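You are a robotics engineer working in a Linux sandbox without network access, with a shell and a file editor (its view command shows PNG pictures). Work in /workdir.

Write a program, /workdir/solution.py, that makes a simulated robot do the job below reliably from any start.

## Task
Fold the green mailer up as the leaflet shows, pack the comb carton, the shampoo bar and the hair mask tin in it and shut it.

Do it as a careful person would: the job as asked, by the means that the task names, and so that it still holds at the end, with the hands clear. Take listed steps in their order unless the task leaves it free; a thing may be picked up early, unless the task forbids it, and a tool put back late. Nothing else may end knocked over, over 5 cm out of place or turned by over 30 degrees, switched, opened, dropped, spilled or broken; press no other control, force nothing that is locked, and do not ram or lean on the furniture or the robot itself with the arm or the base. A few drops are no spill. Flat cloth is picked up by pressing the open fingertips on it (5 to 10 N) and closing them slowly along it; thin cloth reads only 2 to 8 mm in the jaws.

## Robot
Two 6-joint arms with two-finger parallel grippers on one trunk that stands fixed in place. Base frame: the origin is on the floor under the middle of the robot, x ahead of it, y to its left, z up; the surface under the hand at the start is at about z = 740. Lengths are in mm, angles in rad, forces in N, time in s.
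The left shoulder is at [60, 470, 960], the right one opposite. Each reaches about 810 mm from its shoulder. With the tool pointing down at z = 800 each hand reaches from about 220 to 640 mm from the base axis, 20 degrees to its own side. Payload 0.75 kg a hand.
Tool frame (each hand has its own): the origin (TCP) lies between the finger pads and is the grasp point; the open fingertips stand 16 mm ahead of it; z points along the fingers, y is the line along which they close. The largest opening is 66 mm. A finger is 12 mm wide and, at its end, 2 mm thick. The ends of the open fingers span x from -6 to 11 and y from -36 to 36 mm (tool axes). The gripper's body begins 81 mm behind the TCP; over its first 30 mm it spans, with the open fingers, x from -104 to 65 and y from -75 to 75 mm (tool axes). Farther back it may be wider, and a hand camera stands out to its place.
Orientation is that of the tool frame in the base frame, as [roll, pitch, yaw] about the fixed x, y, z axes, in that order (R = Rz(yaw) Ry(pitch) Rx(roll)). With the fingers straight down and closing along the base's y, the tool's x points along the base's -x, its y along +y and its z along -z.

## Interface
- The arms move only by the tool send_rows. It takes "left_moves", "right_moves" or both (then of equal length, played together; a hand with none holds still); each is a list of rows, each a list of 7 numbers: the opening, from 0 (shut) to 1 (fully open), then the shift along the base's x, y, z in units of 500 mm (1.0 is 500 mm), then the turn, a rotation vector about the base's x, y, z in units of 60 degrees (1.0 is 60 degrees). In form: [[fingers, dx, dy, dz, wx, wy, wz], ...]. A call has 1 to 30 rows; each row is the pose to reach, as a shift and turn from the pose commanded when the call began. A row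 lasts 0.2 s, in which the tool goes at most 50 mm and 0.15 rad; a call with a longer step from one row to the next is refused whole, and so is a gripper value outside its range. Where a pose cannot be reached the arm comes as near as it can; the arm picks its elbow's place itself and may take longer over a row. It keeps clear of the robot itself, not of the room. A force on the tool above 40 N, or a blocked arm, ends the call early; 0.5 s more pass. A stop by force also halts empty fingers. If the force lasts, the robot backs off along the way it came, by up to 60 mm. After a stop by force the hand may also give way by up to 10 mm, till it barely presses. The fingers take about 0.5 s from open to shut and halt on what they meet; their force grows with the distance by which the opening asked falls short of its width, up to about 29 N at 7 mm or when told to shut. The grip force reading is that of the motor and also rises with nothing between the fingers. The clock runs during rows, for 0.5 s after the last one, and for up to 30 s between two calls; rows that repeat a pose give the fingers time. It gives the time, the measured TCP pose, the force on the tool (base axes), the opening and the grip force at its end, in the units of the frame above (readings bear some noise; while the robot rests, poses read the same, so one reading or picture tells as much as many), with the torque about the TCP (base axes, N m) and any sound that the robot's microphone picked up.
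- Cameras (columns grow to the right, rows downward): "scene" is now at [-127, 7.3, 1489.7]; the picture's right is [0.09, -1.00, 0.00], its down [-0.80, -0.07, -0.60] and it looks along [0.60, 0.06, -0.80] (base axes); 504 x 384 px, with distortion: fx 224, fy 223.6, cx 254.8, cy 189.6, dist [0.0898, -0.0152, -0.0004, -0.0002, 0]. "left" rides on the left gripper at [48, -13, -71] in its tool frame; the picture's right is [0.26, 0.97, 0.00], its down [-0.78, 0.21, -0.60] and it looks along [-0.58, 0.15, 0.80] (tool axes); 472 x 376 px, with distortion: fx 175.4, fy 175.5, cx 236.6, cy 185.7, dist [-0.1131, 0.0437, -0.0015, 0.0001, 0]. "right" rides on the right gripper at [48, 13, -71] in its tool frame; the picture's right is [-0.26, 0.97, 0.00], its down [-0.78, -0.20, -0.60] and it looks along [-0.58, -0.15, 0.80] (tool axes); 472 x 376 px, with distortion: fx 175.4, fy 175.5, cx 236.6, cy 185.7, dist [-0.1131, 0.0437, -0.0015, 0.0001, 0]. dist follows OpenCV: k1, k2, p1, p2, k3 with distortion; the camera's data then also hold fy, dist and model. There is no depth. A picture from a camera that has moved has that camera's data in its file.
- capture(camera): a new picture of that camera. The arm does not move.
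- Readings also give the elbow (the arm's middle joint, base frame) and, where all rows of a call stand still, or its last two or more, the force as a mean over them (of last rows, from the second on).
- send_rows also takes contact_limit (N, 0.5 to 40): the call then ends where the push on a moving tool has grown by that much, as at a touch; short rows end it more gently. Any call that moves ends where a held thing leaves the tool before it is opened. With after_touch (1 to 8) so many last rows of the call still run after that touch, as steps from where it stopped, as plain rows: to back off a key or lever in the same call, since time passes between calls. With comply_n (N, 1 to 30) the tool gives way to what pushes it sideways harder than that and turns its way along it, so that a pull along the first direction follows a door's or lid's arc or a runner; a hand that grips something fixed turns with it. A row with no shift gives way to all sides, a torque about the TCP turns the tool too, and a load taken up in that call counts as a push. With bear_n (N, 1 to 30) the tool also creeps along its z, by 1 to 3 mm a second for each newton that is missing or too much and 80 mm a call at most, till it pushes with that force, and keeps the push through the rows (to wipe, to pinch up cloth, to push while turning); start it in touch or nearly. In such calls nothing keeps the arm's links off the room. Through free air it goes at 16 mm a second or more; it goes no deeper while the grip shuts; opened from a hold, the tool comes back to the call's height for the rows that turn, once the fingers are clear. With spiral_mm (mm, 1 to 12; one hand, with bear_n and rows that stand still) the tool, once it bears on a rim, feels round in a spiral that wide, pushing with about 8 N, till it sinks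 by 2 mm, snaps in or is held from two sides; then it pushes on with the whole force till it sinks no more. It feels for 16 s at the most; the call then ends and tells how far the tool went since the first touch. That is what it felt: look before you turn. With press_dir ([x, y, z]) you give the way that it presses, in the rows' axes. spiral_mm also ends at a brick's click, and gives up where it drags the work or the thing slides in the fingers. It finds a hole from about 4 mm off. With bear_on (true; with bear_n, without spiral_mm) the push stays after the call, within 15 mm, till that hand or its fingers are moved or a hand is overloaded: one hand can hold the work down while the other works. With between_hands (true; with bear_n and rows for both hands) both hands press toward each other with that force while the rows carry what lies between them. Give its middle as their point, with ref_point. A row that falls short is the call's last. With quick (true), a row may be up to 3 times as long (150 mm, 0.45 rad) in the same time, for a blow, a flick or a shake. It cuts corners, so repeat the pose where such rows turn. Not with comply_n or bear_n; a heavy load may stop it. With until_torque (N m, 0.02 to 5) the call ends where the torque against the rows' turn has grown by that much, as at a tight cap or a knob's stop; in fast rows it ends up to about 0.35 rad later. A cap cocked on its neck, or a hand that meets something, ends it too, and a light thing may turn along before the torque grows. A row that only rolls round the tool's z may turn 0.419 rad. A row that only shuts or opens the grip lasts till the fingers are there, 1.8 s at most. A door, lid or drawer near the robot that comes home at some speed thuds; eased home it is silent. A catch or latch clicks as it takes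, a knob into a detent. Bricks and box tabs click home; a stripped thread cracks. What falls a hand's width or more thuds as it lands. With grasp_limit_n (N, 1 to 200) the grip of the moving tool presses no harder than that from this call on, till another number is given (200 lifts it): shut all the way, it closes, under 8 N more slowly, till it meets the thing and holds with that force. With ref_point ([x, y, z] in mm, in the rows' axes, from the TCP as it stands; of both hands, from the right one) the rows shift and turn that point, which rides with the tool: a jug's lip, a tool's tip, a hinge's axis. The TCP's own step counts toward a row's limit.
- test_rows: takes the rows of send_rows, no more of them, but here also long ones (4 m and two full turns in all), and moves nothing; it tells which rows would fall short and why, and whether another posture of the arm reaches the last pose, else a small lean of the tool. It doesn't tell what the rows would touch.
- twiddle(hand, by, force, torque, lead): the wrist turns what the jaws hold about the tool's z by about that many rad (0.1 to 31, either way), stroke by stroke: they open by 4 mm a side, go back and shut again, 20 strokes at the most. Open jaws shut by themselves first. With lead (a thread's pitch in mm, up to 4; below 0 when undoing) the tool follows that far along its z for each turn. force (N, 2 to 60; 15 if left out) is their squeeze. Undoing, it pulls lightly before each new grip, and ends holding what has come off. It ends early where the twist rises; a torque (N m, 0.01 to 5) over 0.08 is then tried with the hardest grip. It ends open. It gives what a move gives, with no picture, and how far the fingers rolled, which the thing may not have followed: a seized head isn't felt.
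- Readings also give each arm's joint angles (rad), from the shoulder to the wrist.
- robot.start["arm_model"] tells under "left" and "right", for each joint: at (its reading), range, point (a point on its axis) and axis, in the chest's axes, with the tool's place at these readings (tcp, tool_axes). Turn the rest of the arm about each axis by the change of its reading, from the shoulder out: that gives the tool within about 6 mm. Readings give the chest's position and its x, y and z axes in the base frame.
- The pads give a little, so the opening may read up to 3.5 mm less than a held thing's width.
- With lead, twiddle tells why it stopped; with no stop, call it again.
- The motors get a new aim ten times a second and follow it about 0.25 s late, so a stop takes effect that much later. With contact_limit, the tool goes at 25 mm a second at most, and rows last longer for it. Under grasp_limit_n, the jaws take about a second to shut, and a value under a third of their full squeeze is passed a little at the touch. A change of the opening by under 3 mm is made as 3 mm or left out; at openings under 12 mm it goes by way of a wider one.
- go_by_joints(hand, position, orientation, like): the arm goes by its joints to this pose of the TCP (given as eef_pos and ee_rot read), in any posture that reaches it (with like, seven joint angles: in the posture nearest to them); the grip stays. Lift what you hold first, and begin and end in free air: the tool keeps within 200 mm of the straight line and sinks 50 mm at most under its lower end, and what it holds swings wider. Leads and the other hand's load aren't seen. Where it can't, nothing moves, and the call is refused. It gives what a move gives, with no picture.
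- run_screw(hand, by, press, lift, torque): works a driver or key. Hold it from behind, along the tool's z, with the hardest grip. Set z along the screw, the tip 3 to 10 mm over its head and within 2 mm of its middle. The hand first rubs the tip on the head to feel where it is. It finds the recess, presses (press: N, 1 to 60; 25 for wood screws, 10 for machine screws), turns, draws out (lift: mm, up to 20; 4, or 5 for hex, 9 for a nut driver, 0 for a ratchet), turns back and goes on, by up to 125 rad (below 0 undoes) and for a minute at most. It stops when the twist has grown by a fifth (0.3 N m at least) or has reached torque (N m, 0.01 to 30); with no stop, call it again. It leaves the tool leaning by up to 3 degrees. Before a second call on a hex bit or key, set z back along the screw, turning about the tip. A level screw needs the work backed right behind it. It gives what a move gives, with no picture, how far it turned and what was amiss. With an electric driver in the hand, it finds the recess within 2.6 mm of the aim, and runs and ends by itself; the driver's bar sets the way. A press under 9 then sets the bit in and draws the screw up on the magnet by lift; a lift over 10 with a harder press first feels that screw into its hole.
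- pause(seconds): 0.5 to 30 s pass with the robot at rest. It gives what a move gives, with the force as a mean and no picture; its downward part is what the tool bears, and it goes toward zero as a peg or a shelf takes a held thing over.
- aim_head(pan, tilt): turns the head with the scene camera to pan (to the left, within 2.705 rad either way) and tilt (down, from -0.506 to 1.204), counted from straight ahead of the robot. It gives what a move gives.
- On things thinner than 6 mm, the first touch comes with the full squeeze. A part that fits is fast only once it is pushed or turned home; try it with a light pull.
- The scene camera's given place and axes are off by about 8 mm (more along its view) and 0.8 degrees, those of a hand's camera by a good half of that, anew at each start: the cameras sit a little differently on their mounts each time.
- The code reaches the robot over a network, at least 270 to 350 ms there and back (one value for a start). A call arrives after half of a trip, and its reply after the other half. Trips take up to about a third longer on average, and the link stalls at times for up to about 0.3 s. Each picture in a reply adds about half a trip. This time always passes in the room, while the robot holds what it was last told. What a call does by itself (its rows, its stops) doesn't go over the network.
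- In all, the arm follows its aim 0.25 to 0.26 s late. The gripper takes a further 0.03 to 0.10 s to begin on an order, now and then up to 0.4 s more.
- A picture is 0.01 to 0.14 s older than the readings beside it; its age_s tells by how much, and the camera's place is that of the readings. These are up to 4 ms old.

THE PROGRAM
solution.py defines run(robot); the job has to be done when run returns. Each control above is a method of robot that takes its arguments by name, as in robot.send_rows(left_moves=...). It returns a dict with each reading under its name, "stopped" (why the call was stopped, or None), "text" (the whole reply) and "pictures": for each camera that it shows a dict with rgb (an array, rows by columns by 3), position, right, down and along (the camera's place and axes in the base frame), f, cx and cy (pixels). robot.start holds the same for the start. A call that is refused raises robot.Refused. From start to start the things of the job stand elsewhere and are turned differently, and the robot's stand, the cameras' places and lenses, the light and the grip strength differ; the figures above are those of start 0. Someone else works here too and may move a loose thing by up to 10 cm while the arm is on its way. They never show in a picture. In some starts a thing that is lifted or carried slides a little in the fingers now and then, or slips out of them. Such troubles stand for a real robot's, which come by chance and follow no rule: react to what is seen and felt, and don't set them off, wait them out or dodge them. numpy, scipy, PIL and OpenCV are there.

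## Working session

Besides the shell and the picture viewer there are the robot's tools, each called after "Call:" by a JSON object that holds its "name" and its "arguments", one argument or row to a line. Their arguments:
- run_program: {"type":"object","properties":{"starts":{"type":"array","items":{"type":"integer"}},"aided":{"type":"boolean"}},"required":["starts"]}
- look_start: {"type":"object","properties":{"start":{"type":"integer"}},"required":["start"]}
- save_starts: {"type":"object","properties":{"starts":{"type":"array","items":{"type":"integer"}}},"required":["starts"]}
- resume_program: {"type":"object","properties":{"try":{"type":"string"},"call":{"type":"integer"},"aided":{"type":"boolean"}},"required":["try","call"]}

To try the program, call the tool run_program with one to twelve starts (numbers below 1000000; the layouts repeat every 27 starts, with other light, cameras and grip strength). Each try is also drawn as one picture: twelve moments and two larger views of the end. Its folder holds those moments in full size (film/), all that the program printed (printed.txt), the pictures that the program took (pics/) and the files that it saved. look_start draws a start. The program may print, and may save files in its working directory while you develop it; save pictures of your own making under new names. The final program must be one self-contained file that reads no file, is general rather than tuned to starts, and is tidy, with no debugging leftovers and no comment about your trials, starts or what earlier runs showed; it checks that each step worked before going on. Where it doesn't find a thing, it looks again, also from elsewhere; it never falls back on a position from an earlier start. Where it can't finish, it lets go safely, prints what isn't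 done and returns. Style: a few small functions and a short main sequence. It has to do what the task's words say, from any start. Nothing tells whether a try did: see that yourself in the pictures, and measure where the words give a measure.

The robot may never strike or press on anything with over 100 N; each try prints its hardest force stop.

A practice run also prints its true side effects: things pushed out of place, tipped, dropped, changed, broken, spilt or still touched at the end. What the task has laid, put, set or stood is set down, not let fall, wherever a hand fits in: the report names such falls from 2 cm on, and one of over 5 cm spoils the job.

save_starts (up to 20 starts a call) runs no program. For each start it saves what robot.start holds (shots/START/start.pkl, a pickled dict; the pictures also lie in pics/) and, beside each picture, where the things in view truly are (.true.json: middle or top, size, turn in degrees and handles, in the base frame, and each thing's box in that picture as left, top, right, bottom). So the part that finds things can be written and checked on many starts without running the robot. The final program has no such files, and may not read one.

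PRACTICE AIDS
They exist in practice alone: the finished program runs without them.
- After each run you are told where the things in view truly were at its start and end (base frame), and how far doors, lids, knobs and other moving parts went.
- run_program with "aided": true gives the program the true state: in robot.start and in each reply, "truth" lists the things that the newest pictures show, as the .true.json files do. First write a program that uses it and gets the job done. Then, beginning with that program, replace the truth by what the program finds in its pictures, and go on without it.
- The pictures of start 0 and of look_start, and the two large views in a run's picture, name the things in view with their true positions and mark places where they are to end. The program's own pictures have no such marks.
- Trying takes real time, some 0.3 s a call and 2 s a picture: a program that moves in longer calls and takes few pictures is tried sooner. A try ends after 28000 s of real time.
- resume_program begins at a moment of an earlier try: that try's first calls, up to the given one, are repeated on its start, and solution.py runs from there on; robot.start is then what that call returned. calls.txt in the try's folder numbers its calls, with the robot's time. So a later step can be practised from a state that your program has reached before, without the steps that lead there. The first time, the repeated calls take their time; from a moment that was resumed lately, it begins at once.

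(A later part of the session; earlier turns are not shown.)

Call:
{"name": "run_program", "arguments": {
  "starts": [107,108,109,110,111,112],
  "aided": true
}}

```text
start 107: the program ran to its end; ended at 517 s after 216 calls; force stops 1, the hardest at 40 N; side effects: order box right back ear is still touched; order box left inner is still touched; picture: runs/068_start107/film.png
truly, at the start (base frame, mm): green mailer middle [363.0, -148.0, 741.0], turned -111.0 degrees; comb carton middle [565.0, 137.0, 748.0], turned 129.0 degrees; green mailer inside top [367.0, -150.0, 743.0], turned -111.0 degrees; shampoo bar middle [353.0, 166.0, 750.0], turned -88.0 degrees; hair mask tin middle [454.0, 182.0, 749.0], turned 131.0 degrees; green mailer left inner wall middle [438.0, 44.0, 741.0], turned to 0.0 degrees (shut 90.0, open 0.0); green mailer left wall top middle [424.0, 8.0, 741.0], turned to 0.0 degrees (shut 90.0, open 0.0); green mailer left front ear middle [319.0, -6.0, 741.0], turned to -0.0 degrees (shut 90.0, open 0.0); green mailer front wall middle [275.0, -114.0, 741.0], turned to 0.0 degrees (shut 90.0, open 0.0); green mailer left outer wall middle [410.0, -28.0, 741.0], turned to -0.0 degrees (shut 90.0, open 0.0); green mailer right front ear middle [234.0, -223.0, 741.0], turned to -0.0 degrees (shut 90.0, open 0.0); green mailer right outer wall middle [316.0, -268.0, 741.0], turned to -0.0 degrees (shut 90.0, open 0.0); green mailer back wall middle [451.0, -183.0, 741.0], turned to -0.0 degrees (shut 90.0, open 0.0); green mailer right wall top middle [302.0, -305.0, 741.0], turned to 0.0 degrees (shut 90.0, open 0.0); green mailer right back ear middle [407.0, -291.0, 741.0], turned to 0.0 degrees (shut 90.0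, open 0.0); green mailer left back ear middle [492.0, -74.0, 741.0], turned to 0.0 degrees (shut 90.0, open 0.0)
truly, at the end (base frame, mm): green mailer middle [372.0, -61.0, 742.0], turned -117.0 degrees; comb carton middle [340.0, -771.0, 748.0], turned 20.0 degrees; green mailer inside top [375.0, -62.0, 743.0], turned -117.0 degrees; shampoo bar middle [343.0, -642.0, 750.0], turned -121.0 degrees; green mailer right back ear middle [360.0, -154.0, 775.0], turned to 91.7 degrees (shut 90.0, open 0.0); green mailer left inner wall middle [420.0, 34.0, 810.0], turned to 74.5 degrees (shut 90.0, open 0.0); green mailer right outer wall middle [313.0, -175.0, 742.0], turned to 0.4 degrees (shut 90.0, open 0.0); green mailer left wall top middle [436.0, 65.0, 798.0], turned to 42.9 degrees (shut 90.0, open 0.0); green mailer left back ear middle [441.0, 5.0, 775.0], turned to 89.5 degrees (shut 90.0, open 0.0); green mailer left front ear middle [382.0, 39.0, 778.0], turned to 83.4 degrees (shut 90.0, open 0.0); green mailer left lid wing middle [472.0, 10.0, 870.0], turned to -1.4 degrees (shut 90.0, open 0.0); green mailer left outer wall middle [425.0, 44.0, 768.0], turned to 48.2 degrees (shut 90.0, open 0.0); green mailer right wall top middle [295.0, -210.0, 742.0], turned to 0.0 degrees (shut 90.0, open 0.0); green mailer right front ear middle [256.0, -130.0, 775.0], turned to -21.1 degrees (shut 90.0, open 0.0); green mailer back wall middle [424.0, -87.0, 777.0], turned to 91.3 degrees (shut 90.0, open 0.0); green mailer lid middle [422.0, -86.0, 870.0], turned to -0.2 degrees (shut 90.0, open 0.0)
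truly, parts that move: green mailer left inner wall turns from 90 (shut) to 0 (open) degrees: 0 at the start, 0 to 111.4 on the way, 74.5 at the end; green mailer left wall top turns from 90 (shut) to 0 (open) degrees: 0 at the start, 0 to 81 on the way, 42.9 at the end; green mailer left front ear turns from 90 (shut) to 0 (open) degrees: -0 at the start, -41.2 to 155.3 on the way, 83.4 at the end; green mailer front wall turns from 90 (shut) to 0 (open) degrees: 0 at the start, -0.1 to 150.7 on the way, 83.8 at the end; green mailer left outer wall turns from 90 (shut) to 0 (open) degrees: -0 at the start, -0 to 91.5 on the way, 48.2 at the end; green mailer right front ear turns from 90 (shut) to 0 (open) degrees: -0 at the start, -41.2 to -0 on the way, -21.1 at the end; green mailer right outer wall turns from 90 (shut) to 0 (open) degrees: -0 at the start, -0.2 to 2 on the way, 0.4 at the end; green mailer back wall turns from 90 (shut) to 0 (open) degrees: -0 at the start, -0.6 to 92.3 on the way, 91.3 at the end

start 108: the program ran to its end; ended at 942 s after 393 calls; force stops 0; side effects: none; picture: runs/068_start108/film.png
truly, at the start (base frame, mm): green mailer middle [324.0, -135.0, 741.0], turned -124.0 degrees; comb carton middle [554.0, 147.0, 748.0], turned 94.0 degrees; green mailer inside top [327.0, -138.0, 743.0], turned -124.0 degrees; shampoo bar middle [281.0, 210.0, 750.0], turned -85.0 degrees; hair mask tin middle [388.0, 188.0, 749.0], turned 57.0 degrees; green mailer front wall middle [246.0, -82.0, 741.0], turned to 0.0 degrees (shut 90.0, open 0.0); green mailer back wall middle [402.0, -189.0, 741.0], turned to -0.0 degrees (shut 90.0, open 0.0); green mailer left outer wall middle [397.0, -29.0, 741.0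], turned to -0.0 degrees (shut 90.0, open 0.0); green mailer left front ear middle [313.0, 13.0, 741.0], turned to -0.0 degrees (shut 90.0, open 0.0); green mailer left back ear middle [466.0, -92.0, 741.0], turned to 0.0 degrees (shut 90.0, open 0.0); green mailer right outer wall middle [251.0, -242.0, 741.0], turned to -0.0 degrees (shut 90.0, open 0.0); green mailer left wall top middle [419.0, 3.0, 741.0], turned to 0.0 degrees (shut 90.0, open 0.0); green mailer right front ear middle [181.0, -179.0, 741.0], turned to -0.0 degrees (shut 90.0, open 0.0); green mailer right back ear middle [335.0, -284.0, 741.0], turned to 0.0 degrees (shut 90.0, open 0.0); green mailer right wall top middle [229.0, -274.0, 741.0], turned to 0.0 degrees (shut 90.0, open 0.0); green mailer left inner wall middle [440.0, 35.0, 741.0], turned to 0.0 degrees (shut 90.0, open 0.0)
truly, at the end (base frame, mm): green mailer right wall top middle [438.0, -111.0, 813.0], turned to 83.1 degrees (shut 90.0, open 0.0); green mailer right outer wall middle [438.0, -114.0, 777.0], turned to 89.7 degrees (shut 90.0, open 0.0); green mailer right inner wall middle [437.0, -107.0, 778.0], turned to 96.2 degrees (shut 90.0, open 0.0); green mailer left wall top middle [431.0, 70.0, 813.0], turned to 83.6 degrees (shut 90.0, open 0.0); green mailer left outer wall middle [431.0, 73.0, 777.0], turned to 89.6 degrees (shut 90.0, open 0.0); green mailer left inner wall middle [431.0, 66.0, 778.0], turned to 95.7 degrees (shut 90.0, open 0.0); green mailer lid middle [435.0, -21.0, 810.0], turned to 91.2 degrees (shut 90.0, open 0.0); green mailer front wall middle [375.0, -23.0, 777.0], turned to 89.3 degrees (shut 90.0, open 0.0)
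truly, parts that move: green mailer front wall turns from 90 (shut) to 0 (open) degrees: 0 at the start, 0 to 150.5 on the way, 89.3 at the end; green mailer back wall turns from 90 (shut) to 0 (open) degrees: -0 at the start, -0.6 to 92.3 on the way, 91.1 at the end; green mailer left outer wall turns from 90 (shut) to 0 (open) degrees: -0 at the start, -0 to 91.9 on the way, 89.6 at the end; green mailer left front ear turns from 90 (shut) to 0 (open) degrees: -0 at the start, -40.3 to 154 on the way, 89.5 at the end; green mailer left back ear turns from 90 (shut) to 0 (open) degrees: 0 at the start, 0 to 161 on the way, 89.5 at the end; green mailer right outer wall turns from 90 (shut) to 0 (open) degrees: -0 at the start, -0.3 to 90.3 on the way, 89.7 at the end; green mailer left wall top turns from 90 (shut) to 0 (open) degrees: 0 at the start, 0 to 86.4 on the way, 83.6 at the end; green mailer right front ear turns from 90 (shut) to 0 (open) degrees: -0 at the start, -40.3 to 154.2 on the way, 89.5 at the end

start 109: the program ran to its end; ended at 293 s after 103 calls; force stops 0; side effects: none; picture: runs/068_start109/film.png
truly, at the start (base frame, mm): green mailer middle [344.0, -108.0, 741.0], turned -99.0 degrees; comb carton middle [554.0, 131.0, 748.0], turned 8.0 degrees; green mailer inside top [348.0, -108.0, 743.0], turned -99.0 degrees; shampoo bar middle [320.0, 216.0, 750.0], turned -120.0 degrees; hair mask tin middle [486.0, 237.0, 749.0], turned -101.0 degrees; green mailer front wall middle [251.0, -93.0, 741.0], turned to 0.0 degrees (shut 90.0, open 0.0); green mailer right outer wall middle [324.0, -235.0, 741.0], turned to -0.0 degrees (shut 90.0, open 0.0); green mailer back wall middle [437.0, -122.0, 741.0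], turned to -0.0 degrees (shut 90.0, open 0.0); green mailer right front ear middle [234.0, -208.0, 741.0], turned to -0.0 degrees (shut 90.0, open 0.0); green mailer right back ear middle [418.0, -237.0, 741.0], turned to 0.0 degrees (shut 90.0, open 0.0); green mailer right wall top middle [318.0, -273.0, 741.0], turned to 0.0 degrees (shut 90.0, open 0.0); green mailer left outer wall middle [364.0, 20.0, 741.0], turned to -0.0 degrees (shut 90.0, open 0.0); green mailer left inner wall middle [376.0, 96.0, 741.0], turned to 0.0 degrees (shut 90.0, open 0.0); green mailer left front ear middle [270.0, 22.0, 741.0], turned to -0.0 degrees (shut 90.0, open 0.0); green mailer left back ear middle [454.0, -7.0, 741.0], turned to 0.0 degrees (shut 90.0, open 0.0); green mailer right inner wall middle [312.0, -311.0, 741.0], turned to 0.0 degrees (shut 90.0, open 0.0)
truly, at the end (base frame, mm): green mailer middle [344.0, -108.0, 741.0], turned -99.0 degrees; comb carton middle [554.0, 131.0, 748.0], turned 8.0 degrees; green mailer inside top [348.0, -108.0, 743.0], turned -99.0 degrees; shampoo bar middle [320.0, 216.0, 750.0], turned -120.0 degrees; hair mask tin middle [486.0, 237.0, 749.0], turned -101.0 degrees; green mailer right inner wall middle [312.0, -311.0, 741.0], turned to 0.0 degrees (shut 90.0, open 0.0); green mailer right wall top middle [318.0, -273.0, 741.0], turned to 0.0 degrees (shut 90.0, open 0.0); green mailer right outer wall middle [324.0, -235.0, 741.0], turned to -0.0 degrees (shut 90.0, open 0.0); green mailer right back ear middle [418.0, -237.0, 741.0], turned to 0.0 degrees (shut 90.0, open 0.0); green mailer right front ear middle [234.0, -208.0, 741.0], turned to -0.0 degrees (shut 90.0, open 0.0); green mailer right lid wing middle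 [512.0, -244.0, 741.0], turned to 0.0 degrees (shut 90.0, open 0.0); green mailer back wall middle [437.0, -122.0, 741.0], turned to -0.0 degrees (shut 90.0, open 0.0); green mailer left inner wall middle [376.0, 96.0, 741.0], turned to 0.0 degrees (shut 90.0, open 0.0); green mailer front wall middle [251.0, -93.0, 741.0], turned to 0.0 degrees (shut 90.0, open 0.0); green mailer lid middle [529.0, -136.0, 741.0], turned to -0.0 degrees (shut 90.0, open 0.0); green mailer left wall top middle [370.0, 58.0, 741.0], turned to 0.0 degrees (shut 90.0, open 0.0)
truly, parts that move: green mailer front wall turns from 90 (shut) to 0 (open) degrees: 0 at the start, 0 to 0 on the way, 0 at the end; green mailer right outer wall turns from 90 (shut) to 0 (open) degrees: -0 at the start, -0 to -0 on the way, -0 at the end; green mailer back wall turns from 90 (shut) to 0 (open) degrees: -0 at the start, -0 to -0 on the way, -0 at the end; green mailer right front ear turns from 90 (shut) to 0 (open) degrees: -0 at the start, -0 to -0 on the way, -0 at the end; green mailer right back ear turns from 90 (shut) to 0 (open) degrees: 0 at the start, 0 to 0 on the way, 0 at the end; green mailer right wall top turns from 90 (shut) to 0 (open) degrees: 0 at the start, 0 to 0 on the way, 0 at the end; green mailer left outer wall turns from 90 (shut) to 0 (open) degrees: -0 at the start, -0 to -0 on the way, -0 at the end; green mailer left inner wall turns from 90 (shut) to 0 (open) degrees: 0 at the start, 0 to 0 on the way, 0 at the end

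start 110: the program ran to its end; ended at 514 s after 211 calls; force stops 1, the hardest at 40 N; side effects: order box right back ear is still touched; order box left inner is still touched; picture: runs/068_start110/film.png
truly, at the start (base frame, mm): green mailer middle [317.0, -165.0, 741.0], turned -97.0 degrees; comb carton middle [531.0, 133.0, 748.0], turned -119.0 degrees; green mailer inside top [321.0, -165.0, 743.0], turned -97.0 degrees; shampoo bar middle [322.0, 144.0, 750.0], turned -71.0 degrees; hair mask tin middle [403.0, 164.0, 749.0], turned -87.0 degrees; green mailer back wall middle [411.0, -176.0, 741.0], turned to -0.0 degrees (shut 90.0, open 0.0); green mailer left outer wall middle [332.0, -36.0, 741.0], turned to -0.0 degrees (shut 90.0, open 0.0); green mailer front wall middle [223.0, -153.0, 741.0], turned to 0.0 degrees (shut 90.0, open 0.0); green mailer left inner wall middle [341.0, 40.0, 741.0], turned to 0.0 degrees (shut 90.0, open 0.0); green mailer left back ear middle [423.0, -60.0, 741.0], turned to 0.0 degrees (shut 90.0, open 0.0); green mailer left front ear middle [238.0, -38.0, 741.0], turned to -0.0 degrees (shut 90.0, open 0.0); green mailer left wall top middle [336.0, 2.0, 741.0], turned to 0.0 degrees (shut 90.0, open 0.0); green mailer right outer wall middle [301.0, -293.0, 741.0], turned to -0.0 degrees (shut 90.0, open 0.0); green mailer right back ear middle [395.0, -291.0, 741.0], turned to 0.0 degrees (shut 90.0, open 0.0); green mailer lid middle [503.0, -187.0, 741.0], turned to -0.0 degrees (shut 90.0, open 0.0); green mailer right front ear middle [210.0, -269.0, 741.0], turned to -0.0 degrees (shut 90.0, open 0.0)
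truly, at the end (base frame, mm): green mailer middle [388.0, -59.0, 742.0], turned -121.0 degrees; comb carton middle [353.0, -770.0, 748.0], turned 60.0 degrees; green mailer inside top [391.0, -61.0, 743.0], turned -121.0 degrees; shampoo bar middle [352.0, -642.0, 750.0], turned -120.0 degrees; green mailer right back ear middle [367.0, -153.0, 775.0], turned to 87.2 degrees (shut 90.0, open 0.0); green mailer left inner wall middle [443.0, 33.0, 811.0], turned to 76.6 degrees (shut 90.0, open 0.0); green mailer right outer wall middle [321.0, -169.0, 742.0], turned to 0.3 degrees (shut 90.0, open 0.0); green mailer left front ear middle [404.0, 39.0, 779.0], turned to 85.8 degrees (shut 90.0, open 0.0); green mailer left wall top middle [460.0, 61.0, 798.0], turned to 39.9 degrees (shut 90.0, open 0.0); green mailer left back ear middle [461.0, 2.0, 775.0], turned to 88.8 degrees (shut 90.0, open 0.0); green mailer left outer wall middle [448.0, 41.0, 768.0], turned to 48.4 degrees (shut 90.0, open 0.0); green mailer left lid wing middle [492.0, 5.0, 870.0], turned to -1.4 degrees (shut 90.0, open 0.0); green mailer right wall top middle [301.0, -203.0, 742.0], turned to 0.0 degrees (shut 90.0, open 0.0); green mailer right front ear middle [268.0, -122.0, 775.0], turned to -14.5 degrees (shut 90.0, open 0.0); green mailer back wall middle [437.0, -89.0, 777.0], turned to 91.6 degrees (shut 90.0, open 0.0); green mailer lid middle [435.0, -88.0, 870.0], turned to -0.2 degrees (shut 90.0, open 0.0)
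truly, parts that move: green mailer back wall turns from 90 (shut) to 0 (open) degrees: -0 at the start, -0.6 to 92.3 on the way, 91.6 at the end; green mailer left outer wall turns from 90 (shut) to 0 (open) degrees: -0 at the start, -0 to 91.8 on the way, 48.4 at the end; green mailer front wall turns from 90 (shut) to 0 (open) degrees: 0 at the start, 0 to 148.8 on the way, 82.5 at the end; green mailer left inner wall turns from 90 (shut) to 0 (open) degrees: 0 at the start, 0 to 111.7 on the way, 76.6 at the end; green mailer left back ear turns from 90 (shut) to 0 (open) degrees: 0 at the start, 0 to 163 on the way, 88.8 at the end; green mailer left front ear turns from 90 (shut) to 0 (open) degrees: -0 at the start, -33.6 to 155.9 on the way, 85.8 at the end; green mailer left wall top turns from 90 (shut) to 0 (open) degrees: 0 at the start, -0.1 to 69.1 on the way, 39.9 at the end; green mailer right outer wall turns from 90 (shut) to 0 (open) degrees: -0 at the start, -0.2 to 2.7 on the way, 0.3 at the end

start 111: the program ran to its end; ended at 490 s after 209 calls; force stops 1, the hardest at 40 N; side effects: order box right back ear is still touched; order box left inner is still touched; picture: runs/068_start111/film.png
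truly, at the start (base frame, mm): green mailer middle [343.0, -99.0, 741.0], turned -106.0 degrees; comb carton middle [564.0, 165.0, 748.0], turned 141.0 degrees; green mailer inside top [347.0, -101.0, 743.0], turned -106.0 degrees; shampoo bar middle [303.0, 251.0, 750.0], turned -176.0 degrees; hair mask tin middle [441.0, 270.0, 749.0], turned -106.0 degrees; green mailer front wall middle [253.0, -73.0, 741.0], turned to 0.0 degrees (shut 90.0, open 0.0); green mailer back wall middle [434.0, -126.0, 741.0], turned to -0.0 degrees (shut 90.0, open 0.0); green mailer right outer wall middle [307.0, -223.0, 741.0], turned to -0.0 degrees (shut 90.0, open 0.0); green mailer left outer wall middle [379.0, 24.0, 741.0], turned to -0.0 degrees (shut 90.0, open 0.0); green mailer right front ear middle [221.0, -185.0, 741.0], turned to -0.0 degrees (shut 90.0, open 0.0); green mailer right back ear middle [400.0, -237.0, 741.0], turned to 0.0 degrees (shut 90.0, open 0.0); green mailer left front ear middle [286.0, 38.0, 741.0], turned to -0.0 degrees (shut 90.0, open 0.0); green mailer left back ear middle [465.0, -14.0, 741.0], turned to 0.0 degrees (shut 90.0, open 0.0); green mailer right wall top middle [296.0, -261.0, 741.0], turned to 0.0 degrees (shut 90.0, open 0.0); green mailer left wall top middle [390.0, 62.0, 741.0], turned to 0.0 degrees (shut 90.0, open 0.0); green mailer left inner wall middle [401.0, 98.0, 741.0], turned to 0.0 degrees (shut 90.0, open 0.0)
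truly, at the end (base frame, mm): green mailer middle [387.0, -60.0, 742.0], turned -122.0 degrees; comb carton middle [482.0, -645.0, 748.0], turned 20.0 degrees; green mailer inside top [390.0, -62.0, 743.0], turned -122.0 degrees; shampoo bar middle [352.0, -643.0, 750.0], turned 61.0 degrees; hair mask tin middle [353.0, -772.0, 749.0], turned 73.0 degrees; green mailer right back ear middle [365.0, -155.0, 775.0], turned to 85.5 degrees (shut 90.0, open 0.0); green mailer right outer wall middle [318.0, -169.0, 742.0], turned to 0.3 degrees (shut 90.0, open 0.0); green mailer left inner wall middle [443.0, 30.0, 810.0], turned to 78.3 degrees (shut 90.0, open 0.0); green mailer left front ear middle [404.0, 37.0, 779.0], turned to 87.4 degrees (shut 90.0, open 0.0); green mailer left wall top middle [461.0, 59.0, 798.0], turned to 39.5 degrees (shut 90.0, open 0.0); green mailer right wall top middle [298.0, -202.0, 742.0], turned to 0.1 degrees (shut 90.0, open 0.0); green mailer left outer wall middle [449.0, 39.0, 768.0], turned to 48.5 degrees (shut 90.0, open 0.0); green mailer right front ear middle [267.0, -121.0, 775.0], turned to -13.6 degrees (shut 90.0, open 0.0); green mailer left back ear middle [462.0, 0.0, 775.0], turned to 88.9 degrees (shut 90.0, open 0.0); green mailer left lid wing middle [493.0, 2.0, 870.0], turned to -1.4 degrees (shut 90.0, open 0.0); green mailer back wall middle [436.0, -91.0, 777.0], turned to 91.4 degrees (shut 90.0, open 0.0)
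truly, parts that move: green mailer front wall turns from 90 (shut) to 0 (open) degrees: 0 at the start, 0 to 148.5 on the way, 83.3 at the end; green mailer back wall turns from 90 (shut) to 0 (open) degrees: -0 at the start, -0.5 to 92.3 on the way, 91.4 at the end; green mailer right outer wall turns from 90 (shut) to 0 (open) degrees: -0 at the start, -0 to 2.2 on the way, 0.3 at the end; green mailer left outer wall turns from 90 (shut) to 0 (open) degrees: -0 at the start, -0 to 91.6 on the way, 48.5 at the end; green mailer right front ear turns from 90 (shut) to 0 (open) degrees: -0 at the start, -32.4 to -0 on the way, -13.6 at the end; green mailer right back ear turns from 90 (shut) to 0 (open) degrees: 0 at the start, 0 to 91.1 on the way, 85.5 at the end; green mailer left front ear turns from 90 (shut) to 0 (open) degrees: -0 at the start, -32.4 to 156.2 on the way, 87.4 at the end; green mailer left back ear turns from 90 (shut) to 0 (open) degrees: 0 at the start, 0 to 162.3 on the way, 88.9 at the end

start 112: the program ran to its end; ended at 510 s after 231 calls; force stops 0; side effects: order box is still touched; order box right back ear is still touched; order box right front ear is still touched; picture: runs/068_start112/film.png
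truly, at the start (base frame, mm): green mailer middle [336.0, -100.0, 741.0], turned -71.0 degrees; comb carton middle [578.0, 148.0, 748.0], turned -115.0 degrees; green mailer inside top [340.0, -98.0, 743.0], turned -71.0 degrees; shampoo bar middle [340.0, 215.0, 750.0], turned 106.0 degrees; hair mask tin middle [505.0, 261.0, 749.0], turned 81.0 degrees; green mailer front wall middle [247.0, -131.0, 741.0], turned to 0.0 degrees (shut 90.0, open 0.0); green mailer back wall middle [426.0, -68.0, 741.0], turned to -0.0 degrees (shut 90.0, open 0.0); green mailer left inner wall middle [268.0, 95.0, 741.0], turned to 0.0 degrees (shut 90.0, open 0.0); green mailer right outer wall middle [379.0, -221.0, 741.0], turned to -0.0 degrees (shut 90.0, open 0.0); green mailer left outer wall middle [294.0, 22.0, 741.0], turned to -0.0 degrees (shut 90.0, open 0.0); green mailer left wall top middle [281.0, 59.0, 741.0], turned to 0.0 degrees (shut 90.0, open 0.0); green mailer right front ear middle [287.0, -240.0, 741.0], turned to -0.0 degrees (shut 90.0, open 0.0); green mailer left front ear middle [210.0, -20.0, 741.0], turned to -0.0 degrees (shut 90.0, open 0.0); green mailer right back ear middle [463.0, -179.0, 741.0], turned to 0.0 degrees (shut 90.0, open 0.0); green mailer left back ear middle [386.0, 41.0, 741.0], turned to 0.0 degrees (shut 90.0, open 0.0); green mailer left lid wing middle [478.0, 65.0, 741.0], turned to 0.0 degrees (shut 90.0, open 0.0)
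truly, at the end (base frame, mm): green mailer middle [355.0, -45.0, 741.0], turned -120.0 degrees; comb carton middle [480.0, -648.0, 748.0], turned 119.0 degrees; green mailer inside top [359.0, -46.0, 743.0], turned -120.0 degrees; shampoo bar middle [349.0, -643.0, 750.0], turned 61.0 degrees; hair mask tin middle [348.0, -775.0, 749.0], turned -99.0 degrees; green mailer right back ear middle [386.0, -167.0, 774.0], turned to 88.4 degrees (shut 90.0, open 0.0); green mailer right outer wall middle [291.0, -156.0, 742.0], turned to 0.3 degrees (shut 90.0, open 0.0); green mailer right wall top middle [271.0, -190.0, 742.0], turned to -0.2 degrees (shut 90.0, open 0.0); green mailer back wall middle [437.0, -91.0, 748.0], turned to 10.8 degrees (shut 90.0, open 0.0); green mailer left front ear middle [369.0, 76.0, 777.0], turned to 35.0 degrees (shut 90.0, open 0.0); green mailer right front ear middle [237.0, -110.0, 775.0], turned to -12.8 degrees (shut 90.0, open 0.0); green mailer left outer wall middle [419.0, 67.0, 742.0], turned to 0.0 degrees (shut 90.0, open 0.0); green mailer right inner wall middle [252.0, -223.0, 742.0], turned to -0.3 degrees (shut 90.0, open 0.0); green mailer right lid wing middle [462.0, -231.0, 766.0], turned to 0.6 degrees (shut 90.0, open 0.0); green mailer left back ear middle [493.0, 10.0, 748.0], turned to 0.6 degrees (shut 90.0, open 0.0); green mailer front wall middle [300.0, -13.0, 776.0], turned to 82.5 degrees (shut 90.0, open 0.0)
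truly, parts that move: green mailer front wall turns from 90 (shut) to 0 (open) degrees: 0 at the start, 0 to 154 on the way, 82.5 at the end; green mailer back wall turns from 90 (shut) to 0 (open) degrees: -0 at the start, -0.5 to 16.6 on the way, 10.8 at the end; green mailer left inner wall turns from 90 (shut) to 0 (open) degrees: 0 at the start, 0 to 0 on the way, 0 at the end; green mailer right outer wall turns from 90 (shut) to 0 (open) degrees: -0 at the start, -2.1 to 0.4 on the way, 0.3 at the end; green mailer left outer wall turns from 90 (shut) to 0 (open) degrees: -0 at the start, -0 to 0.6 on the way, 0 at the end; green mailer left wall top turns from 90 (shut) to 0 (open) degrees: 0 at the start, 0 to 0.1 on the way, 0.1 at the end; green mailer right front ear turns from 90 (shut) to 0 (open) degrees: -0 at the start, -52.9 to -0 on the way, -12.8 at the end; green mailer left front ear turns from 90 (shut) to 0 (open) degrees: -0 at the start, -52.9 to 157.9 on the way, 35 at the end
```

```bash
cd /workdir; python3 an.py; grep -n "over\|F1[0-9][0-9]" runs/068_start110/out.txt | head; grep -v "^   \[" runs/068_start109/out.txt | tail; tail -20 runs/068_start109/out.txt | cut -c1-200
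```

```text
068_start107 
  [86] comb carton NOT SEEN 
  [89] comb carton NOT SEEN peeled50:49 over:150 back92:92/83 ear110:108/92 ear165:164/90 done:85/-21 outer:82/_/81 pushed:69/110/_/_ off:44/_ 
  EXC stopped in row 8 (left hand): the force on the tool passed its limit at 40 N (the readings [('left_side', 1245), ('lock_side', 1115), ('_note', 1584), ('tell', 1548), ('run', 303), ('send', 335), ('require', 23)] kept ['157', '191', '199', '206'] [215] ['stops so far: 1, the hardest at 40 N', 'stopped in row 8 (left hand): the force on the tool passed its limit at 40 N (the readings are from af
068_start108 peeled50:50 {123 mv2 fit0.77 err6} {126 mv7 fit0.73 err6} over:150 back92:89/82 ear110:105/88 ear165:161/88 done:84/-20 outer:75/_/81 pushed:74/105/_/_ off:86/_ {208 mv16 fit0.71 err1} ear110:89/106 ear165:89/163 {220 mv7 fit0.68 err6} done:89/86 outer:90/89/_ pushed:85/94/82/98 tuck:62 free:-1/96 free:95/95 comb[2 -5 11] t0 sham[1 0 28] t0 hair[1 2 47] t0 lid66124:71/103 off:83/83 end:91/_/89/_/_ kept ['259', '311', '356', '360']
068_start109 
  EXC the hands' cameras could not be calibrated on the flat mailer [('newjob', 1596), ('__init__', 832), ('calibrate', 794)] kept []
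068_start110 
  [53] shampoo bar NOT SEEN 
  [73] hair mask tin NOT SEEN peeled50:50 over:148 back92:92/82 ear110:103/90 ear165:163/88 done:84/-14 outer:81/_/82 pushed:69/111/_/_ off:39/_ 
  EXC stopped in row 8 (left hand): the force on the tool passed its limit at 40 N (the readings [('left_side', 1245), ('lock_side', 1115), ('_note', 1584), ('tell', 1548), ('run', 303), ('send', 335), ('require', 23)] kept ['152', '186', '194', '201'] [210] ['stops so far: 1, the hardest at 40 N', 'stopped in row 8 (left hand): the force on the tool passed its limit at 40 N (the readings are from af
068_start111 peeled50:50 over:148 back92:92/82 ear110:107/89 ear165:162/87 done:84/-13 outer:83/_/81 pushed:68/111/_/_ off:40/_ off:39/_ 
  EXC stopped in row 7 (left hand): the force on the tool passed its limit at 40 N (the readings [('left_side', 1245), ('lock_side', 1115), ('_note', 1584), ('tell', 1548), ('run', 303), ('send', 335), ('require', 23)] kept ['144', '178', '186', '193'] [208] ['stops so far: 1, the hardest at 40 N', 'stopped in row 7 (left hand): the force on the tool passed its limit at 40 N (the readings are from af
068_start112 peeled50:50 over:154 back92:10/84 {160 mv31 fit0.30 err2} ear110:_/89 ear165:_/88 {172 mv6 fit0.41 err1} done:85/-22 outer:_/_/8 over:85 pushed:_/_/_/_ off:_/_ off:_/_ off:_/_ off:_/_ 
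  EXC the side wall's tabs have not clicked [('left_side', 1245), ('lock_side', 1118), ('require', 23)] kept ['152', '192', '200', '207']
35:[133 349s] over box[379, -57, 741] -144 t0 | F148 lfe-33 rfe-33 lbe1 rbe59 | l [-19  -9  34] e[ 1 -5 -7] F[ 4 -3 20] g20 | r [-13  46   4] e[0 4 2] F[ 4  1 14] g0
60:[194 481s] over box[383, -64, 741] -118 t0 | B82 lfe102 rfe-14 lbe102 rbe91 LO91 LT62 LI13 | l [-68 -21  70] e[-3  2  3] F[-11  14   4] g64 | r [94 25 15] e[1 1 1] F[-2 -3  4] g2
EXC the hands' cameras could not be calibrated on the flat mailer [('newjob', 1596), ('__init__', 832), ('calibrate', 794)]
EXC the hands' cameras could not be calibrated on the flat mailer [('newjob', 1596), ('__init__', 832), ('calibrate', 794)]
```

```bash
cd /workdir && cut -c1-200 runs/067*/out.txt; for s in 107 108 110 111 112; do grep "over box.*F1[0-9][0-9]" runs/068_start$s/out.txt | cut -c1-200; done; sed -n 1,200p runs/068_start112/out.txt | sed -n '/over box/,/ear 65/p' | cut -c1-220
```

```text
[126 332s] 150 box[385, -59, 741] -146 t0 | F146 lfe-26 rbe59 lw1 | l [-22  -5  45] e[-2 -1  3] F[-14  19  13] g22 | r [-5 43  2] e[1 7 0] F[ 2 -4 15] g0
[128 334s] push 5 box[385, -59, 741] -146 t0 | F147 lfe-28 rbe59 lw1 | l [-22  -5  43] e[-2 -1  1] F[-3  5 13] g20 | r [-5 43  2] e[1 7 0] F[ 2 -5 15] g0
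[130 336s] push 10 box[385, -59, 741] -146 t0 | F148 lfe-31 rbe59 lw1 | l [-22  -4  43] e[-2 -1  1] F[ 4 -1 14] g20 | r [-5 43  2] e[1 7 0] F[ 2 -4 15] g0
[132 338s] push 14 box[385, -59, 741] -146 t0 | F150 lfe-40 rbe59 lw1 | l [-22  -6  40] e[-2 -2 -2] F[ 2 -1 15] g20 | r [-5 43  2] e[1 7 0] F[ 3 -4 16] g0
[134 341s] push 18 box[385, -59, 741] -146 t0 | F158 lfe-68 rbe59 lw1 | l [-21  -9  31] e[ -2  -5 -11] F[ 3 -1 15] g20 | r [-5 43  2] e[1 7 0] F[ 2 -3 16] g0
[136 343s] push 22 box[385, -59, 741] -146 t0 | F159 lfe-71 rbe59 lw1 | l [-21 -10  29] e[ -2  -6 -13] F[ 6 -5 18] g20 | r [-5 43  2] e[1 7 0] F[ 3 -4 15] g0
[139 346s] free box[385, -59, 741] -146 t0 | F88 lfe-37 rfe-37 rbe59 lw1 | l [ -50 -110  109] e[ 0 -1 -3] F[ 9 -8 -9] g22 | r [-5 43  2] e[1 7 0] F[ 2 -5 14] g0
[138 355s] over box[379, -60, 741] -143 t0 | F150 lfe-41 rfe-41 lbe1 rbe59 lw1 | l [-19  -9  36] e[ 1 -5 -6] F[ 2 -2 19] g20 | r [-8 43  4] e[3 5 2] F[ 0 -3 14] g0
[128 347s] over box[378, -63, 741] -145 t0 | F150 lfe-40 rfe-40 lbe1 rbe59 lw1 | l [-20  -7  38] e[-1 -3 -4] F[ 4 -1 20] g18 | r [-8 47  1] e[ 1  7 -1] F[ 4  0 12] g0
[133 349s] over box[379, -57, 741] -144 t0 | F148 lfe-33 rfe-33 lbe1 rbe59 | l [-19  -9  34] e[ 1 -5 -7] F[ 4 -3 20] g20 | r [-13  46   4] e[0 4 2] F[ 4  1 14] g0
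[125 319s] over box[382, -58, 741] -141 t0 | F148 lfe-32 rfe-32 lbe1 rbe59 lw1 | l [-19  -8  37] e[ 1 -4 -5] F[ 2 -2 19] g19 | r [-6 41  4] e[1 2 2] F[ 4  0 16] g0
[133 327s] over box[385, -62, 741] -144 t0 | F154 lfe-52 rfe-52 rbe59 | l [-19 -11  32] e[  1  -7 -10] F[ 1 -1 18] g19 | r [-11  39   4] e[1 7 2] F[ 2 -3 16] g0
[133 327s] over box[385, -62, 741] -144 t0 | F154 lfe-52 rfe-52 rbe59 | l [-19 -11  32] e[  1  -7 -10] F[ 1 -1 18] g19 | r [-11  39   4] e[1 7 2] F[ 2 -3 16] g0
   [136] moved [-1.4  1.  -0.6] sd[0.9 0.8 0.2] fit0.85 err[-0.7  3.   0. ] F 83~1(85) lfe -33~2(-30) rfe -31~7(-30)
KEPT at call 136
   [139] moved [ 2.3 -0.3 -0.1] sd[1.1 0.8 0.3] fit0.96 err[ 1.6  2.7 -0. ] rbe 62~2(59)
[142 343s] pinched box[383, -63, 742] -143 t0 | F84 lfe-30 rfe-30 rbe90 | l [ -51 -110  112] e[-1  0  0] F[ 1 -2 -2] g22 | r [89 66 40] e[-1  0  1] F[-5 -4  6] g2
[145 347s] back 45 box[374, -43, 742] -145 t0 | F84 B11 lfe-30 rfe-30 rbe88 | l [ -51 -110  112] e[-1  0  0] F[ 1 -1 -1] g22 | r [88 38 37] e[-2  1  4] F[-2 -4  0] g2
[148 350s] back 70 box[374, -42, 741] -144 t0 | F84 B16 lfe-30 rfe-30 rbe91 | l [ -51 -110  112] e[-1  0  0] F[ 1 -2 -1] g22 | r [84 34 32] e[-5  8 11] F[ -6 -21  23] g2
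[151 353s] back 92 box[375, -40, 742] -145 t0 | F84 B10 lfe-30 rfe-30 rbe88 | l [ -51 -110  112] e[-1  0  0] F[ 0 -2 -1] g22 | r [85 31 15] e[-5 10  8] F[ -2 -20  23] g3
KEPT at call 152
   [160] moved [  4.3 -30.6  -0.6] sd[0.8 0.7 0.2] fit0.30 err[2.1 0.3 0.2]
[163 382s] ear 65 box[354, -48, 742] -120 t0 | lfe-30 rfe-20 rbe87 | l [-114   22   35] e[ 0  0 -1] F[ 12 -10  -8] g0 | r [87 57  7] e[2 4 1] F[ 7  4 24] g2
[200 461s] over box[357, -46, 741] -121 t0 | F85 B8 lfe86 rfe-22 rbe88 | l [-66 -23  67] e[-1 -1 -1] F[-9 12  3] g64 | r [90 56  5] e[0 1 2] F[0 2 3] g2
KEPT at call 200
[202 468s] squeezed box[356, -45, 742] -120 t0 | F85 B12 lfe87 rfe-18 rbe88 | l [-86 -10   9] e[-1  0  1] F[ 10 -15  -7] g23 | r [88 56  6] e[-1  1  3] F[ 0  0 22] g2
[204 470s] shut box[356, -45, 741] -120 t0 | F85 B12 lfe87 rfe-18 rbe88 | l [-91 -10  20] e[-1  0  0] F[  9 -15  -7] g7 | r [88 56  6] e[-2  1  3] F[ 0 -2 12] g2
[206 473s] pushed box[356, -45, 741] -120 t0 | F85 B12 lfe78 rfe-18 rbe88 | l [-96 -22   2] e[ -6 -11 -18] F[ 1  0 14] g7 | r [88 56  6] e[-2  1  3] F[ 1 -1 11] g2
KEPT at call 207
[209 482s] above box[356, -45, 742] -120 t0 | F85 B11 lfe78 rfe-18 rbe88 | l [-87  -8 100] e[0 0 0] F[  9 -14  -4] g0 | r [88 56  6] e[-1  0  3] F[ 0  0 11] g2
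[211 485s] pressed box[356, -45, 741] -120 t0 | F89 B11 lfe58 rfe-22 rbe88 | l [-96 -19  53] e[-10 -11 -21] F[ 7 -8 12] g0 | r [88 56  6] e[-2  0  3] F[ 1 -1 12] g2
[213 487s] off box[356, -45, 741] -120 t0 | F87 B11 lfe69 rfe-22 rbe88 | l [-87  -7 100] e[-1  1  0] F[-1  2 -8] g0 | r [88 56  6] e[-2  0  3] F[ 1  0 11] g2
[215 489s] above box[356, -45, 741] -120 t0 | F87 B11 lfe69 rfe-22 rbe88 | l [-86  -6 102] e[0 0 0] F[ 5 -8  1] g0 | r [88 56  6] e[-2  0  3] F[ 1 -1 11] g2
[217 492s] pressed box[355, -45, 741] -120 t0 | F92 B11 lfe52 rfe-22 rbe88 | l [-100  -18   49] e[-13  -9 -26] F[ 9 -4 18] g0 | r [88 56  6] e[-2  0  3] F[ 0  0 12] g2
[219 494s] off box[355, -45, 741] -120 t0 | F87 B11 lfe69 rfe-22 rbe88 | l [-87 -10 100] e[-1 -2  0] F[ 0  2 -8] g0 | r [88 56  6] e[-2  0  3] F[ 2  1 11] g2
[221 496s] above box[355, -45, 741] -120 t0 | F87 B11 lfe69 rfe-22 rbe88 | l [-88 -32  99] e[0 0 0] F[  8 -14  -3] g0 | r [88 56  6] e[-1  0  3] F[ 1  0 12] g2
[223 500s] pressed box[355, -45, 741] -120 t0 | F81 B11 lfe7 rfe-10 rbe88 | l [-95 -49  45] e[ -8 -17 -29] F[ 5 -6 15] g0 | r [88 56  6] e[-2  0  3] F[-2 -7 12] g2
[225 502s] off box[355, -45, 741] -120 t0 | F81 B11 lfe35 rfe-11 rbe88 | l [-86 -31 102] e[-1 -1  2] F[-1  2 -8] g0 | r [88 55  6] e[-2  0  3] F[-1 -6 13] g2
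[227 504s] above box[355, -45, 741] -120 t0 | F82 B11 lfe35 rfe-12 rbe88 | l [-86  13 101] e[0 0 0] F[-10  15   0] g0 | r [88 55  6] e[-2  0  3] F[-1 -5 12] g2
[229 507s] pressed box[355, -45, 741] -120 t0 | F82 B10 lfe35 rfe-12 rbe88 | l [-98 -14  23] e[-11 -27 -52] F[ 1 -2  4] g0 | r [88 56  6] e[-2  0  3] F[-2 -5 13] g2
[231 509s] off box[355, -45, 741] -120 t0 | F82 B10 lfe35 rfe-12 rbe88 | l [-86  15 100] e[0 0 0] F[ 0 -1 -7] g0 | r [88 56  6] e[-2  0  3] F[-2 -5 13] g2
EXC the side wall's tabs have not clicked [('left_side', 1245), ('lock_side', 1118), ('require', 23)]
```

```bash
cd /workdir && ls runs/068_start109/pics | head -80; cat runs/068_start109/calls.txt | head -50
```

```text
000_left.json
000_left.png
000_right.json
000_right.png
000_scene.json
000_scene.png
005_scene.json
005_scene.png
007_right.json
007_right.png
010_right.json
010_right.png
012_right.json
012_right.png
018_right.json
018_right.png
023_right.json
023_right.png
026_right.json
026_right.png
029_right.json
029_right.png
032_left.json
032_left.png
034_left.json
034_left.png
037_left.json
037_left.png
039_left.json
039_left.png
042_left.json
042_left.png
045_left.json
045_left.png
048_left.json
048_left.png
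050_scene.json
050_scene.png
052_right.json
052_right.png
055_right.json
055_right.png
057_right.json
057_right.png
063_right.json
063_right.png
067_right.json
067_right.png
070_right.json
070_right.png
072_right.json
072_right.png
075_left.json
075_left.png
077_left.json
077_left.png
079_left.json
079_left.png
082_left.json
082_left.png
084_left.json
084_left.png
087_left.json
087_left.png
089_left.json
089_left.png
092_scene.json
092_scene.png
094_right.json
094_right.png
096_right.json
096_right.png
099_right.json
099_right.png
104_right.json
104_right.png
108_right.json
108_right.png
110_right.json
110_right.png
1 1.6 s go_by_joints
2 3.5 s go_by_joints
3 5.2 s aim_head
4 5.6 s capture
5 9.1 s send_rows
6 9.5 s capture
7 12.7 s send_rows
8 13.1 s capture
9 17.3 s send_rows
10 17.7 s capture
11 24.9 s send_rows
12 31.8 s send_rows
13 33.6 s send_rows
14 34.0 s capture
15 41.2 s send_rows
16 47.9 s send_rows
17 48.3 s capture
18 54.3 s send_rows
19 54.7 s capture
20 59.7 s send_rows
21 60.1 s capture
22 67.5 s send_rows
23 67.9 s capture
24 71.2 s send_rows
25 71.5 s capture
26 75.7 s send_rows
27 76.0 s capture
28 79.8 s send_rows
29 80.2 s capture
30 84.7 s send_rows
31 85.2 s capture
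32 91.0 s send_rows
33 91.3 s capture
34 96.3 s send_rows
35 96.7 s capture
36 101.2 s send_rows
37 101.5 s capture
38 104.8 s send_rows
39 105.2 s capture
40 108.4 s send_rows
41 108.8 s capture
42 113.0 s send_rows
43 113.4 s capture
44 120.6 s send_rows
45 127.5 s send_rows
46 129.2 s send_rows
47 129.6 s capture
48 137.1 s send_rows
49 143.7 s send_rows
50 144.1 s capture
```

```bash
cd /workdir && for s in 107 108 110 111; do echo == $s; sed -n '/ear 162/,/ off /p' runs/068_start$s/out.txt | head -14 | grep -v KEPT| cut -c1-200; done
```

```text
== 107
[186 454s] ear 162 box[381, -62, 742] -121 t0 | F78 B51 lfe155 rfe-21 lbe90 rbe88 | l [-54 -50  55] e[-2  2  2] F[ 5 -5 -3] g2 | r [90 31 33] e[-1 -2  1] F[2 4 0] g2
[188 461s] done box[380, -63, 741] -120 t0 | F84 B51 lfe85 rfe-21 lbe90 rbe89 | l [-94 -18  98] e[-1  1  2] F[-2  2 -8] g14 | r [91 32 33] e[ 0 -1  1] F[2 2 0] g2
   [191] moved [ 0.7  0.6 -0.5] sd[0.8 0.6 0.2] fit0.66 err[ 0.2 -0.6  0.7] B 80~1(81)
[194 475s] under box[380, -67, 742] -120 t0 | F84 B81 rfe-21 rbe90 LO11 LT6 LI6 | l [-228  -10   27] e[-3  0  0] F[13 -4 -7] g0 | r [92 22 16] e[1 1 2] F[ -8 -14  12] g2
[196 480s] outer box[372, -69, 742] -116 t0 | B81 lfe88 rfe-21 lbe89 rbe95 LO82 LT10 LI3 lw1 | l [-97  -8  54] e[-3  2 -1] F[-6  8  4] g0 | r [93 23 16] e[2 1 2] F[ 0 -1  4] g2
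[199 485s] over box[370, -68, 741] -115 t0 | B81 lfe101 rfe-21 lbe98 rbe95 LO91 LT66 LI14 lw1 | l [-70 -21  69] e[-5  1  1] F[-12  13   4] g64 | r [92 23 16] e[2 1 2] F[-2 -2  1] g2
[201 492s] squeezed box[371, -68, 742] -114 t0 | F83 B91 lfe89 rfe-21 lbe89 rbe95 LO89 LT80 LI88 | l [-75 -11  11] e[ 9 -1  3] F[  7 -17  -1] g23 | r [92 22 10] e[2 2 2] F[ 3  1 18] g2
[203 494s] shut box[371, -62, 745] -116 t2 | F83 B91 lfe89 rfe-21 lbe89 rbe92 LO90 LT68 LI111 RO2 | l [-86 -11  18] e[ 4 -1 -2] F[ 14 -22 -10] g9 | r [91 17 10] e[ 0 -3  2] F[-4 -4  7] g2
[205 497s] pushed box[367, -60, 741] -115 t0 | F83 B91 lfe89 rfe-21 lbe89 rbe92 LO90 LT69 LI110 | l [-87 -18  11] e[ 3 -8 -9] F[  6 -15  17] g9 | r [90 14 10] e[-1 -6  2] F[-3  0  6] g2
[208 506s] above box[373, -61, 741] -118 t0 | B91 lfe87 rfe-21 lbe89 rbe91 LO50 LT45 LI64 lw-1 | l [-86  -9 100] e[0 0 0] F[ 12 -17  -3] g0 | r [90 15 10] e[ 0 -5  2] F[-2  0  6] g2
[210 509s] pressed box[373, -61, 741] -118 t0 | B91 lfe86 rfe-21 lbe89 rbe90 LO49 LT44 LI73 lw-1 | l [-86 -10  76] e[ 0 -2  2] F[ 3 -6 24] g0 | r [90 15 10] e[ 0 -4  2] F[-1  1  6] g2
== 108
[176 446s] ear 162 box[388, -63, 742] -124 t0 | F76 B51 lfe154 rfe-20 lbe87 rbe85 | l [-55 -52  54] e[-2  2  1] F[ 0  1 -2] g3 | r [93 27 30] e[-1 -3 -2] F[ 1  4 -1] g2
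[178 452s] done box[386, -64, 742] -123 t0 | F84 B51 lfe84 rfe-20 lbe87 rbe86 | l [-94 -18  97] e[-1  1  1] F[-2  2 -8] g14 | r [94 29 30] e[-1 -1 -2] F[ 2  2 -2] g2
   [181] moved [ 1.5 -0.4 -1.4] sd[0.8 0.6 0.2] fit0.58 err[-3.   0.3  0.6] B 80~2(81)
[184 466s] under box[386, -68, 742] -123 t0 | F84 B81 rfe-20 rbe86 LO10 LT6 LI5 | l [-229  -10   28] e[-3  0  1] F[20 -7 -8] g0 | r [95 21 13] e[ 2  0 -1] F[ -6 -12   7] g2
[186 471s] outer box[375, -73, 741] -118 t0 | B81 lfe86 rfe-20 lbe87 rbe95 LO75 LT10 LI3 lw1 | l [-104    0   68] e[-10   9  13] F[ 4  6 13] g0 | r [96 23 12] e[ 4  2 -1] F[ 0 -3  2] g2
[189 477s] over box[368, -70, 741] -114 t0 | B81 lfe104 rfe-20 lbe101 rbe96 LO91 LT67 LI13 lw1 | l [-70 -20  69] e[-6  2  2] F[-11  15   4] g64 | r [95 22 13] e[ 2  1 -1] F[-1 -2  2] g2
[191 483s] squeezed box[372, -69, 741] -115 t0 | F83 B91 lfe89 rfe-20 lbe89 rbe95 LO89 LT80 LI89 | l [-73 -10  13] e[11  0  5] F[ 12 -25  -6] g24 | r [94 21  6] e[ 2  1 -1] F[ 0  0 20] g2
[193 486s] shut box[372, -65, 743] -115 t1 | F83 B91 lfe89 rfe-20 lbe89 rbe92 LO90 LT68 LI111 RO1 | l [-82 -13  17] e[ 8 -3 -3] F[ 14 -27 -10] g11 | r [93 19  5] e[ 0 -1 -1] F[-2  0  7] g2
[195 489s] pushed box[370, -63, 741] -115 t0 | F83 B90 lfe89 rfe-20 lbe89 rbe92 LO89 LT74 LI105 | l [-84 -16  14] e[ 6 -6 -6] F[  8 -18  19] g10 | r [92 17  5] e[-1 -3 -1] F[-1  1  6] g2
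[198 497s] above box[378, -63, 741] -119 t0 | B91 lfe89 rfe-20 lbe89 rbe89 LO89 LT75 LI104 lw-1 | l [-87  -8 100] e[0 0 0] F[ 14 -19  -2] g0 | r [92 17  5] e[-1 -3 -1] F[-1  1  6] g2
[200 500s] pressed box[378, -63, 741] -119 t0 | B91 lfe89 rfe-20 lbe89 rbe89 LO89 LT84 LI95 lw-1 | l [-87  -9  77] e[-1 -1  2] F[  7 -11  24] g0 | r [92 17  5] e[-1 -3 -1] F[1 1 6] g2
== 110
[181 449s] ear 162 box[390, -57, 742] -122 t1 | F79 B51 lfe155 rfe-14 lbe88 rbe86 | l [-55 -51  54] e[-2  2  1] F[ 1  0 -2] g2 | r [90 32 32] e[-2 -1  2] F[1 4 1] g2
[183 456s] done box[389, -59, 742] -121 t0 | F83 B51 lfe84 rfe-14 lbe88 rbe87 | l [-94 -17  97] e[-1  1  1] F[-2  1 -8] g14 | r [91 33 32] e[-1 -1  2] F[1 1 1] g2
   [186] moved [-1.2  1.6 -1.6] sd[0.8 0.5 0.2] fit0.72 err[0.7 0.8 0.3] B 81~1(82)
[189 470s] under box[390, -62, 742] -123 t0 | F83 B82 rfe-14 rbe87 LO11 LT6 LI5 | l [-227  -10   27] e[-2  0 -1] F[19 -7 -9] g0 | r [93 24 15] e[1 0 1] F[-10 -13  12] g2
[191 475s] outer box[384, -65, 742] -119 t0 | B82 lfe87 rfe-14 lbe88 rbe91 LO81 LT7 LI2 | l [-97  -6  57] e[-3  4  2] F[-1  4  4] g0 | r [94 26 15] e[1 2 1] F[-1 -3  4] g2
[194 481s] over box[383, -64, 741] -118 t0 | B82 lfe102 rfe-14 lbe102 rbe91 LO91 LT62 LI13 | l [-68 -21  70] e[-3  2  3] F[-11  14   4] g64 | r [94 25 15] e[1 1 1] F[-2 -3  4] g2
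[196 488s] squeezed box[384, -63, 742] -118 t0 | F82 B91 lfe91 rfe-14 lbe89 rbe91 LO90 LT69 LI106 | l [-81 -11   8] e[ 3 -1  0] F[ 13 -20  -6] g22 | r [93 24  9] e[1 2 0] F[ 3  1 18] g2
[198 490s] shut box[383, -60, 746] -118 t3 | F82 B91 lfe89 rfe-14 lbe89 rbe90 LO90 LT68 LI111 RO2 | l [-82 -13  17] e[ 8 -3 -3] F[ 14 -24 -11] g10 | r [92 23  9] e[0 0 1] F[-1  0  9] g2
[200 493s] pushed box[380, -57, 741] -117 t0 | F82 B91 lfe89 rfe-14 lbe89 rbe89 LO90 LT69 LI111 | l [-84 -19   7] e[  6  -8 -12] F[-6  2 13] g10 | r [91 20  9] e[-2 -3  0] F[1 5 5] g2
[203 502s] above box[388, -59, 742] -121 t0 | B91 lfe87 rfe-14 lbe88 rbe86 LO50 LT39 LI65 lw-1 | l [-86  -7 100] e[0 0 0] F[ 15 -18  -4] g0 | r [92 20  9] e[-1 -2  0] F[1 3 7] g2
[205 506s] pressed box[388, -59, 741] -121 t0 | B91 lfe87 rfe-14 lbe88 rbe86 LO49 LT41 LI76 lw-1 | l [-86  -9  74] e[ 0 -1 -1] F[  8 -12  23] g0 | r [92 20  9] e[-1 -2  0] F[0 2 7] g2
== 111
[173 419s] ear 162 box[390, -60, 742] -123 t1 | F79 B51 lfe156 rfe-13 lbe88 rbe86 | l [-54 -53  55] e[-1  1  1] F[ 1 -1 -3] g2 | r [92 32 30] e[-2 -2  0] F[1 2 0] g2
[175 426s] done box[390, -62, 741] -122 t0 | F83 B51 lfe84 rfe-13 lbe88 rbe86 | l [-94 -19  96] e[-1  0  0] F[ 1 -1 -8] g14 | r [93 34 30] e[-1  0  0] F[2 2 0] g2
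   [178] moved [ 0.9  1.8 -1.1] sd[0.4 0.6 0.2] fit0.58 err[ 0.1 -0.7  0.6] B 81~1(81)
[181 440s] under box[390, -66, 742] -123 t0 | F83 B81 rfe-13 rbe87 LO11 LT6 LI5 | l [-229  -11   25] e[-4 -1 -2] F[ 20  -7 -10] g0 | r [95 23 13] e[3 0 0] F[-10 -16   9] g2
[183 445s] outer box[385, -67, 741] -120 t0 | B81 lfe88 rfe-13 lbe88 rbe91 LO83 LT17 LI1 lw1 | l [-97  -4  72] e[-3  6 17] F[-9 10 13] g0 | r [95 24 13] e[2 1 0] F[-1  1  4] g2
[186 451s] over box[383, -66, 741] -119 t0 | B81 lfe100 rfe-13 lbe99 rbe90 LO91 LT64 LI11 lw1 | l [-69 -20  69] e[-5  2  2] F[-10  15   5] g64 | r [94 24 13] e[2 1 0] F[1 0 2] g2
[188 458s] squeezed box[383, -65, 742] -119 t0 | F82 B91 lfe91 rfe-13 lbe89 rbe90 LO90 LT71 LI100 | l [-81 -11   9] e[ 3 -1  1] F[ 13 -20  -8] g23 | r [94 23  6] e[ 2  1 -1] F[ 4  5 17] g2
[190 460s] shut box[383, -62, 745] -119 t2 | F82 B91 lfe89 rfe-13 lbe89 rbe88 LO90 LT68 LI111 RO2 | l [-85 -12  16] e[ 5 -2 -4] F[ 15 -23 -10] g9 | r [93 20  6] e[ 1 -2 -1] F[0 0 6] g2
[192 463s] pushed box[380, -59, 741] -118 t0 | F82 B91 lfe89 rfe-13 lbe89 rbe87 LO90 LT68 LI111 | l [-86 -18   9] e[  4  -8 -11] F[-10   7  17] g9 | r [92 17  6] e[ 0 -4 -1] F[-3 -2  4] g2
[195 472s] above box[388, -60, 742] -122 t0 | B91 lfe87 rfe-13 lbe88 rbe85 LO50 LT40 LI65 lw-1 | l [-87  -9  98] e[0 0 0] F[ 16 -17  -4] g0 | r [93 18  6] e[ 1 -3 -1] F[0 0 6] g2
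[197 475s] pressed box[388, -60, 741] -122 t0 | B91 lfe89 rfe-13 lbe88 rbe84 LO49 LT41 LI76 lw-1 | l [-86 -11  74] e[ 0 -3 -1] F[ 4 -5 19] g0 | r [93 18  6] e[ 1 -3 -1] F[-1  0  4] g2
```

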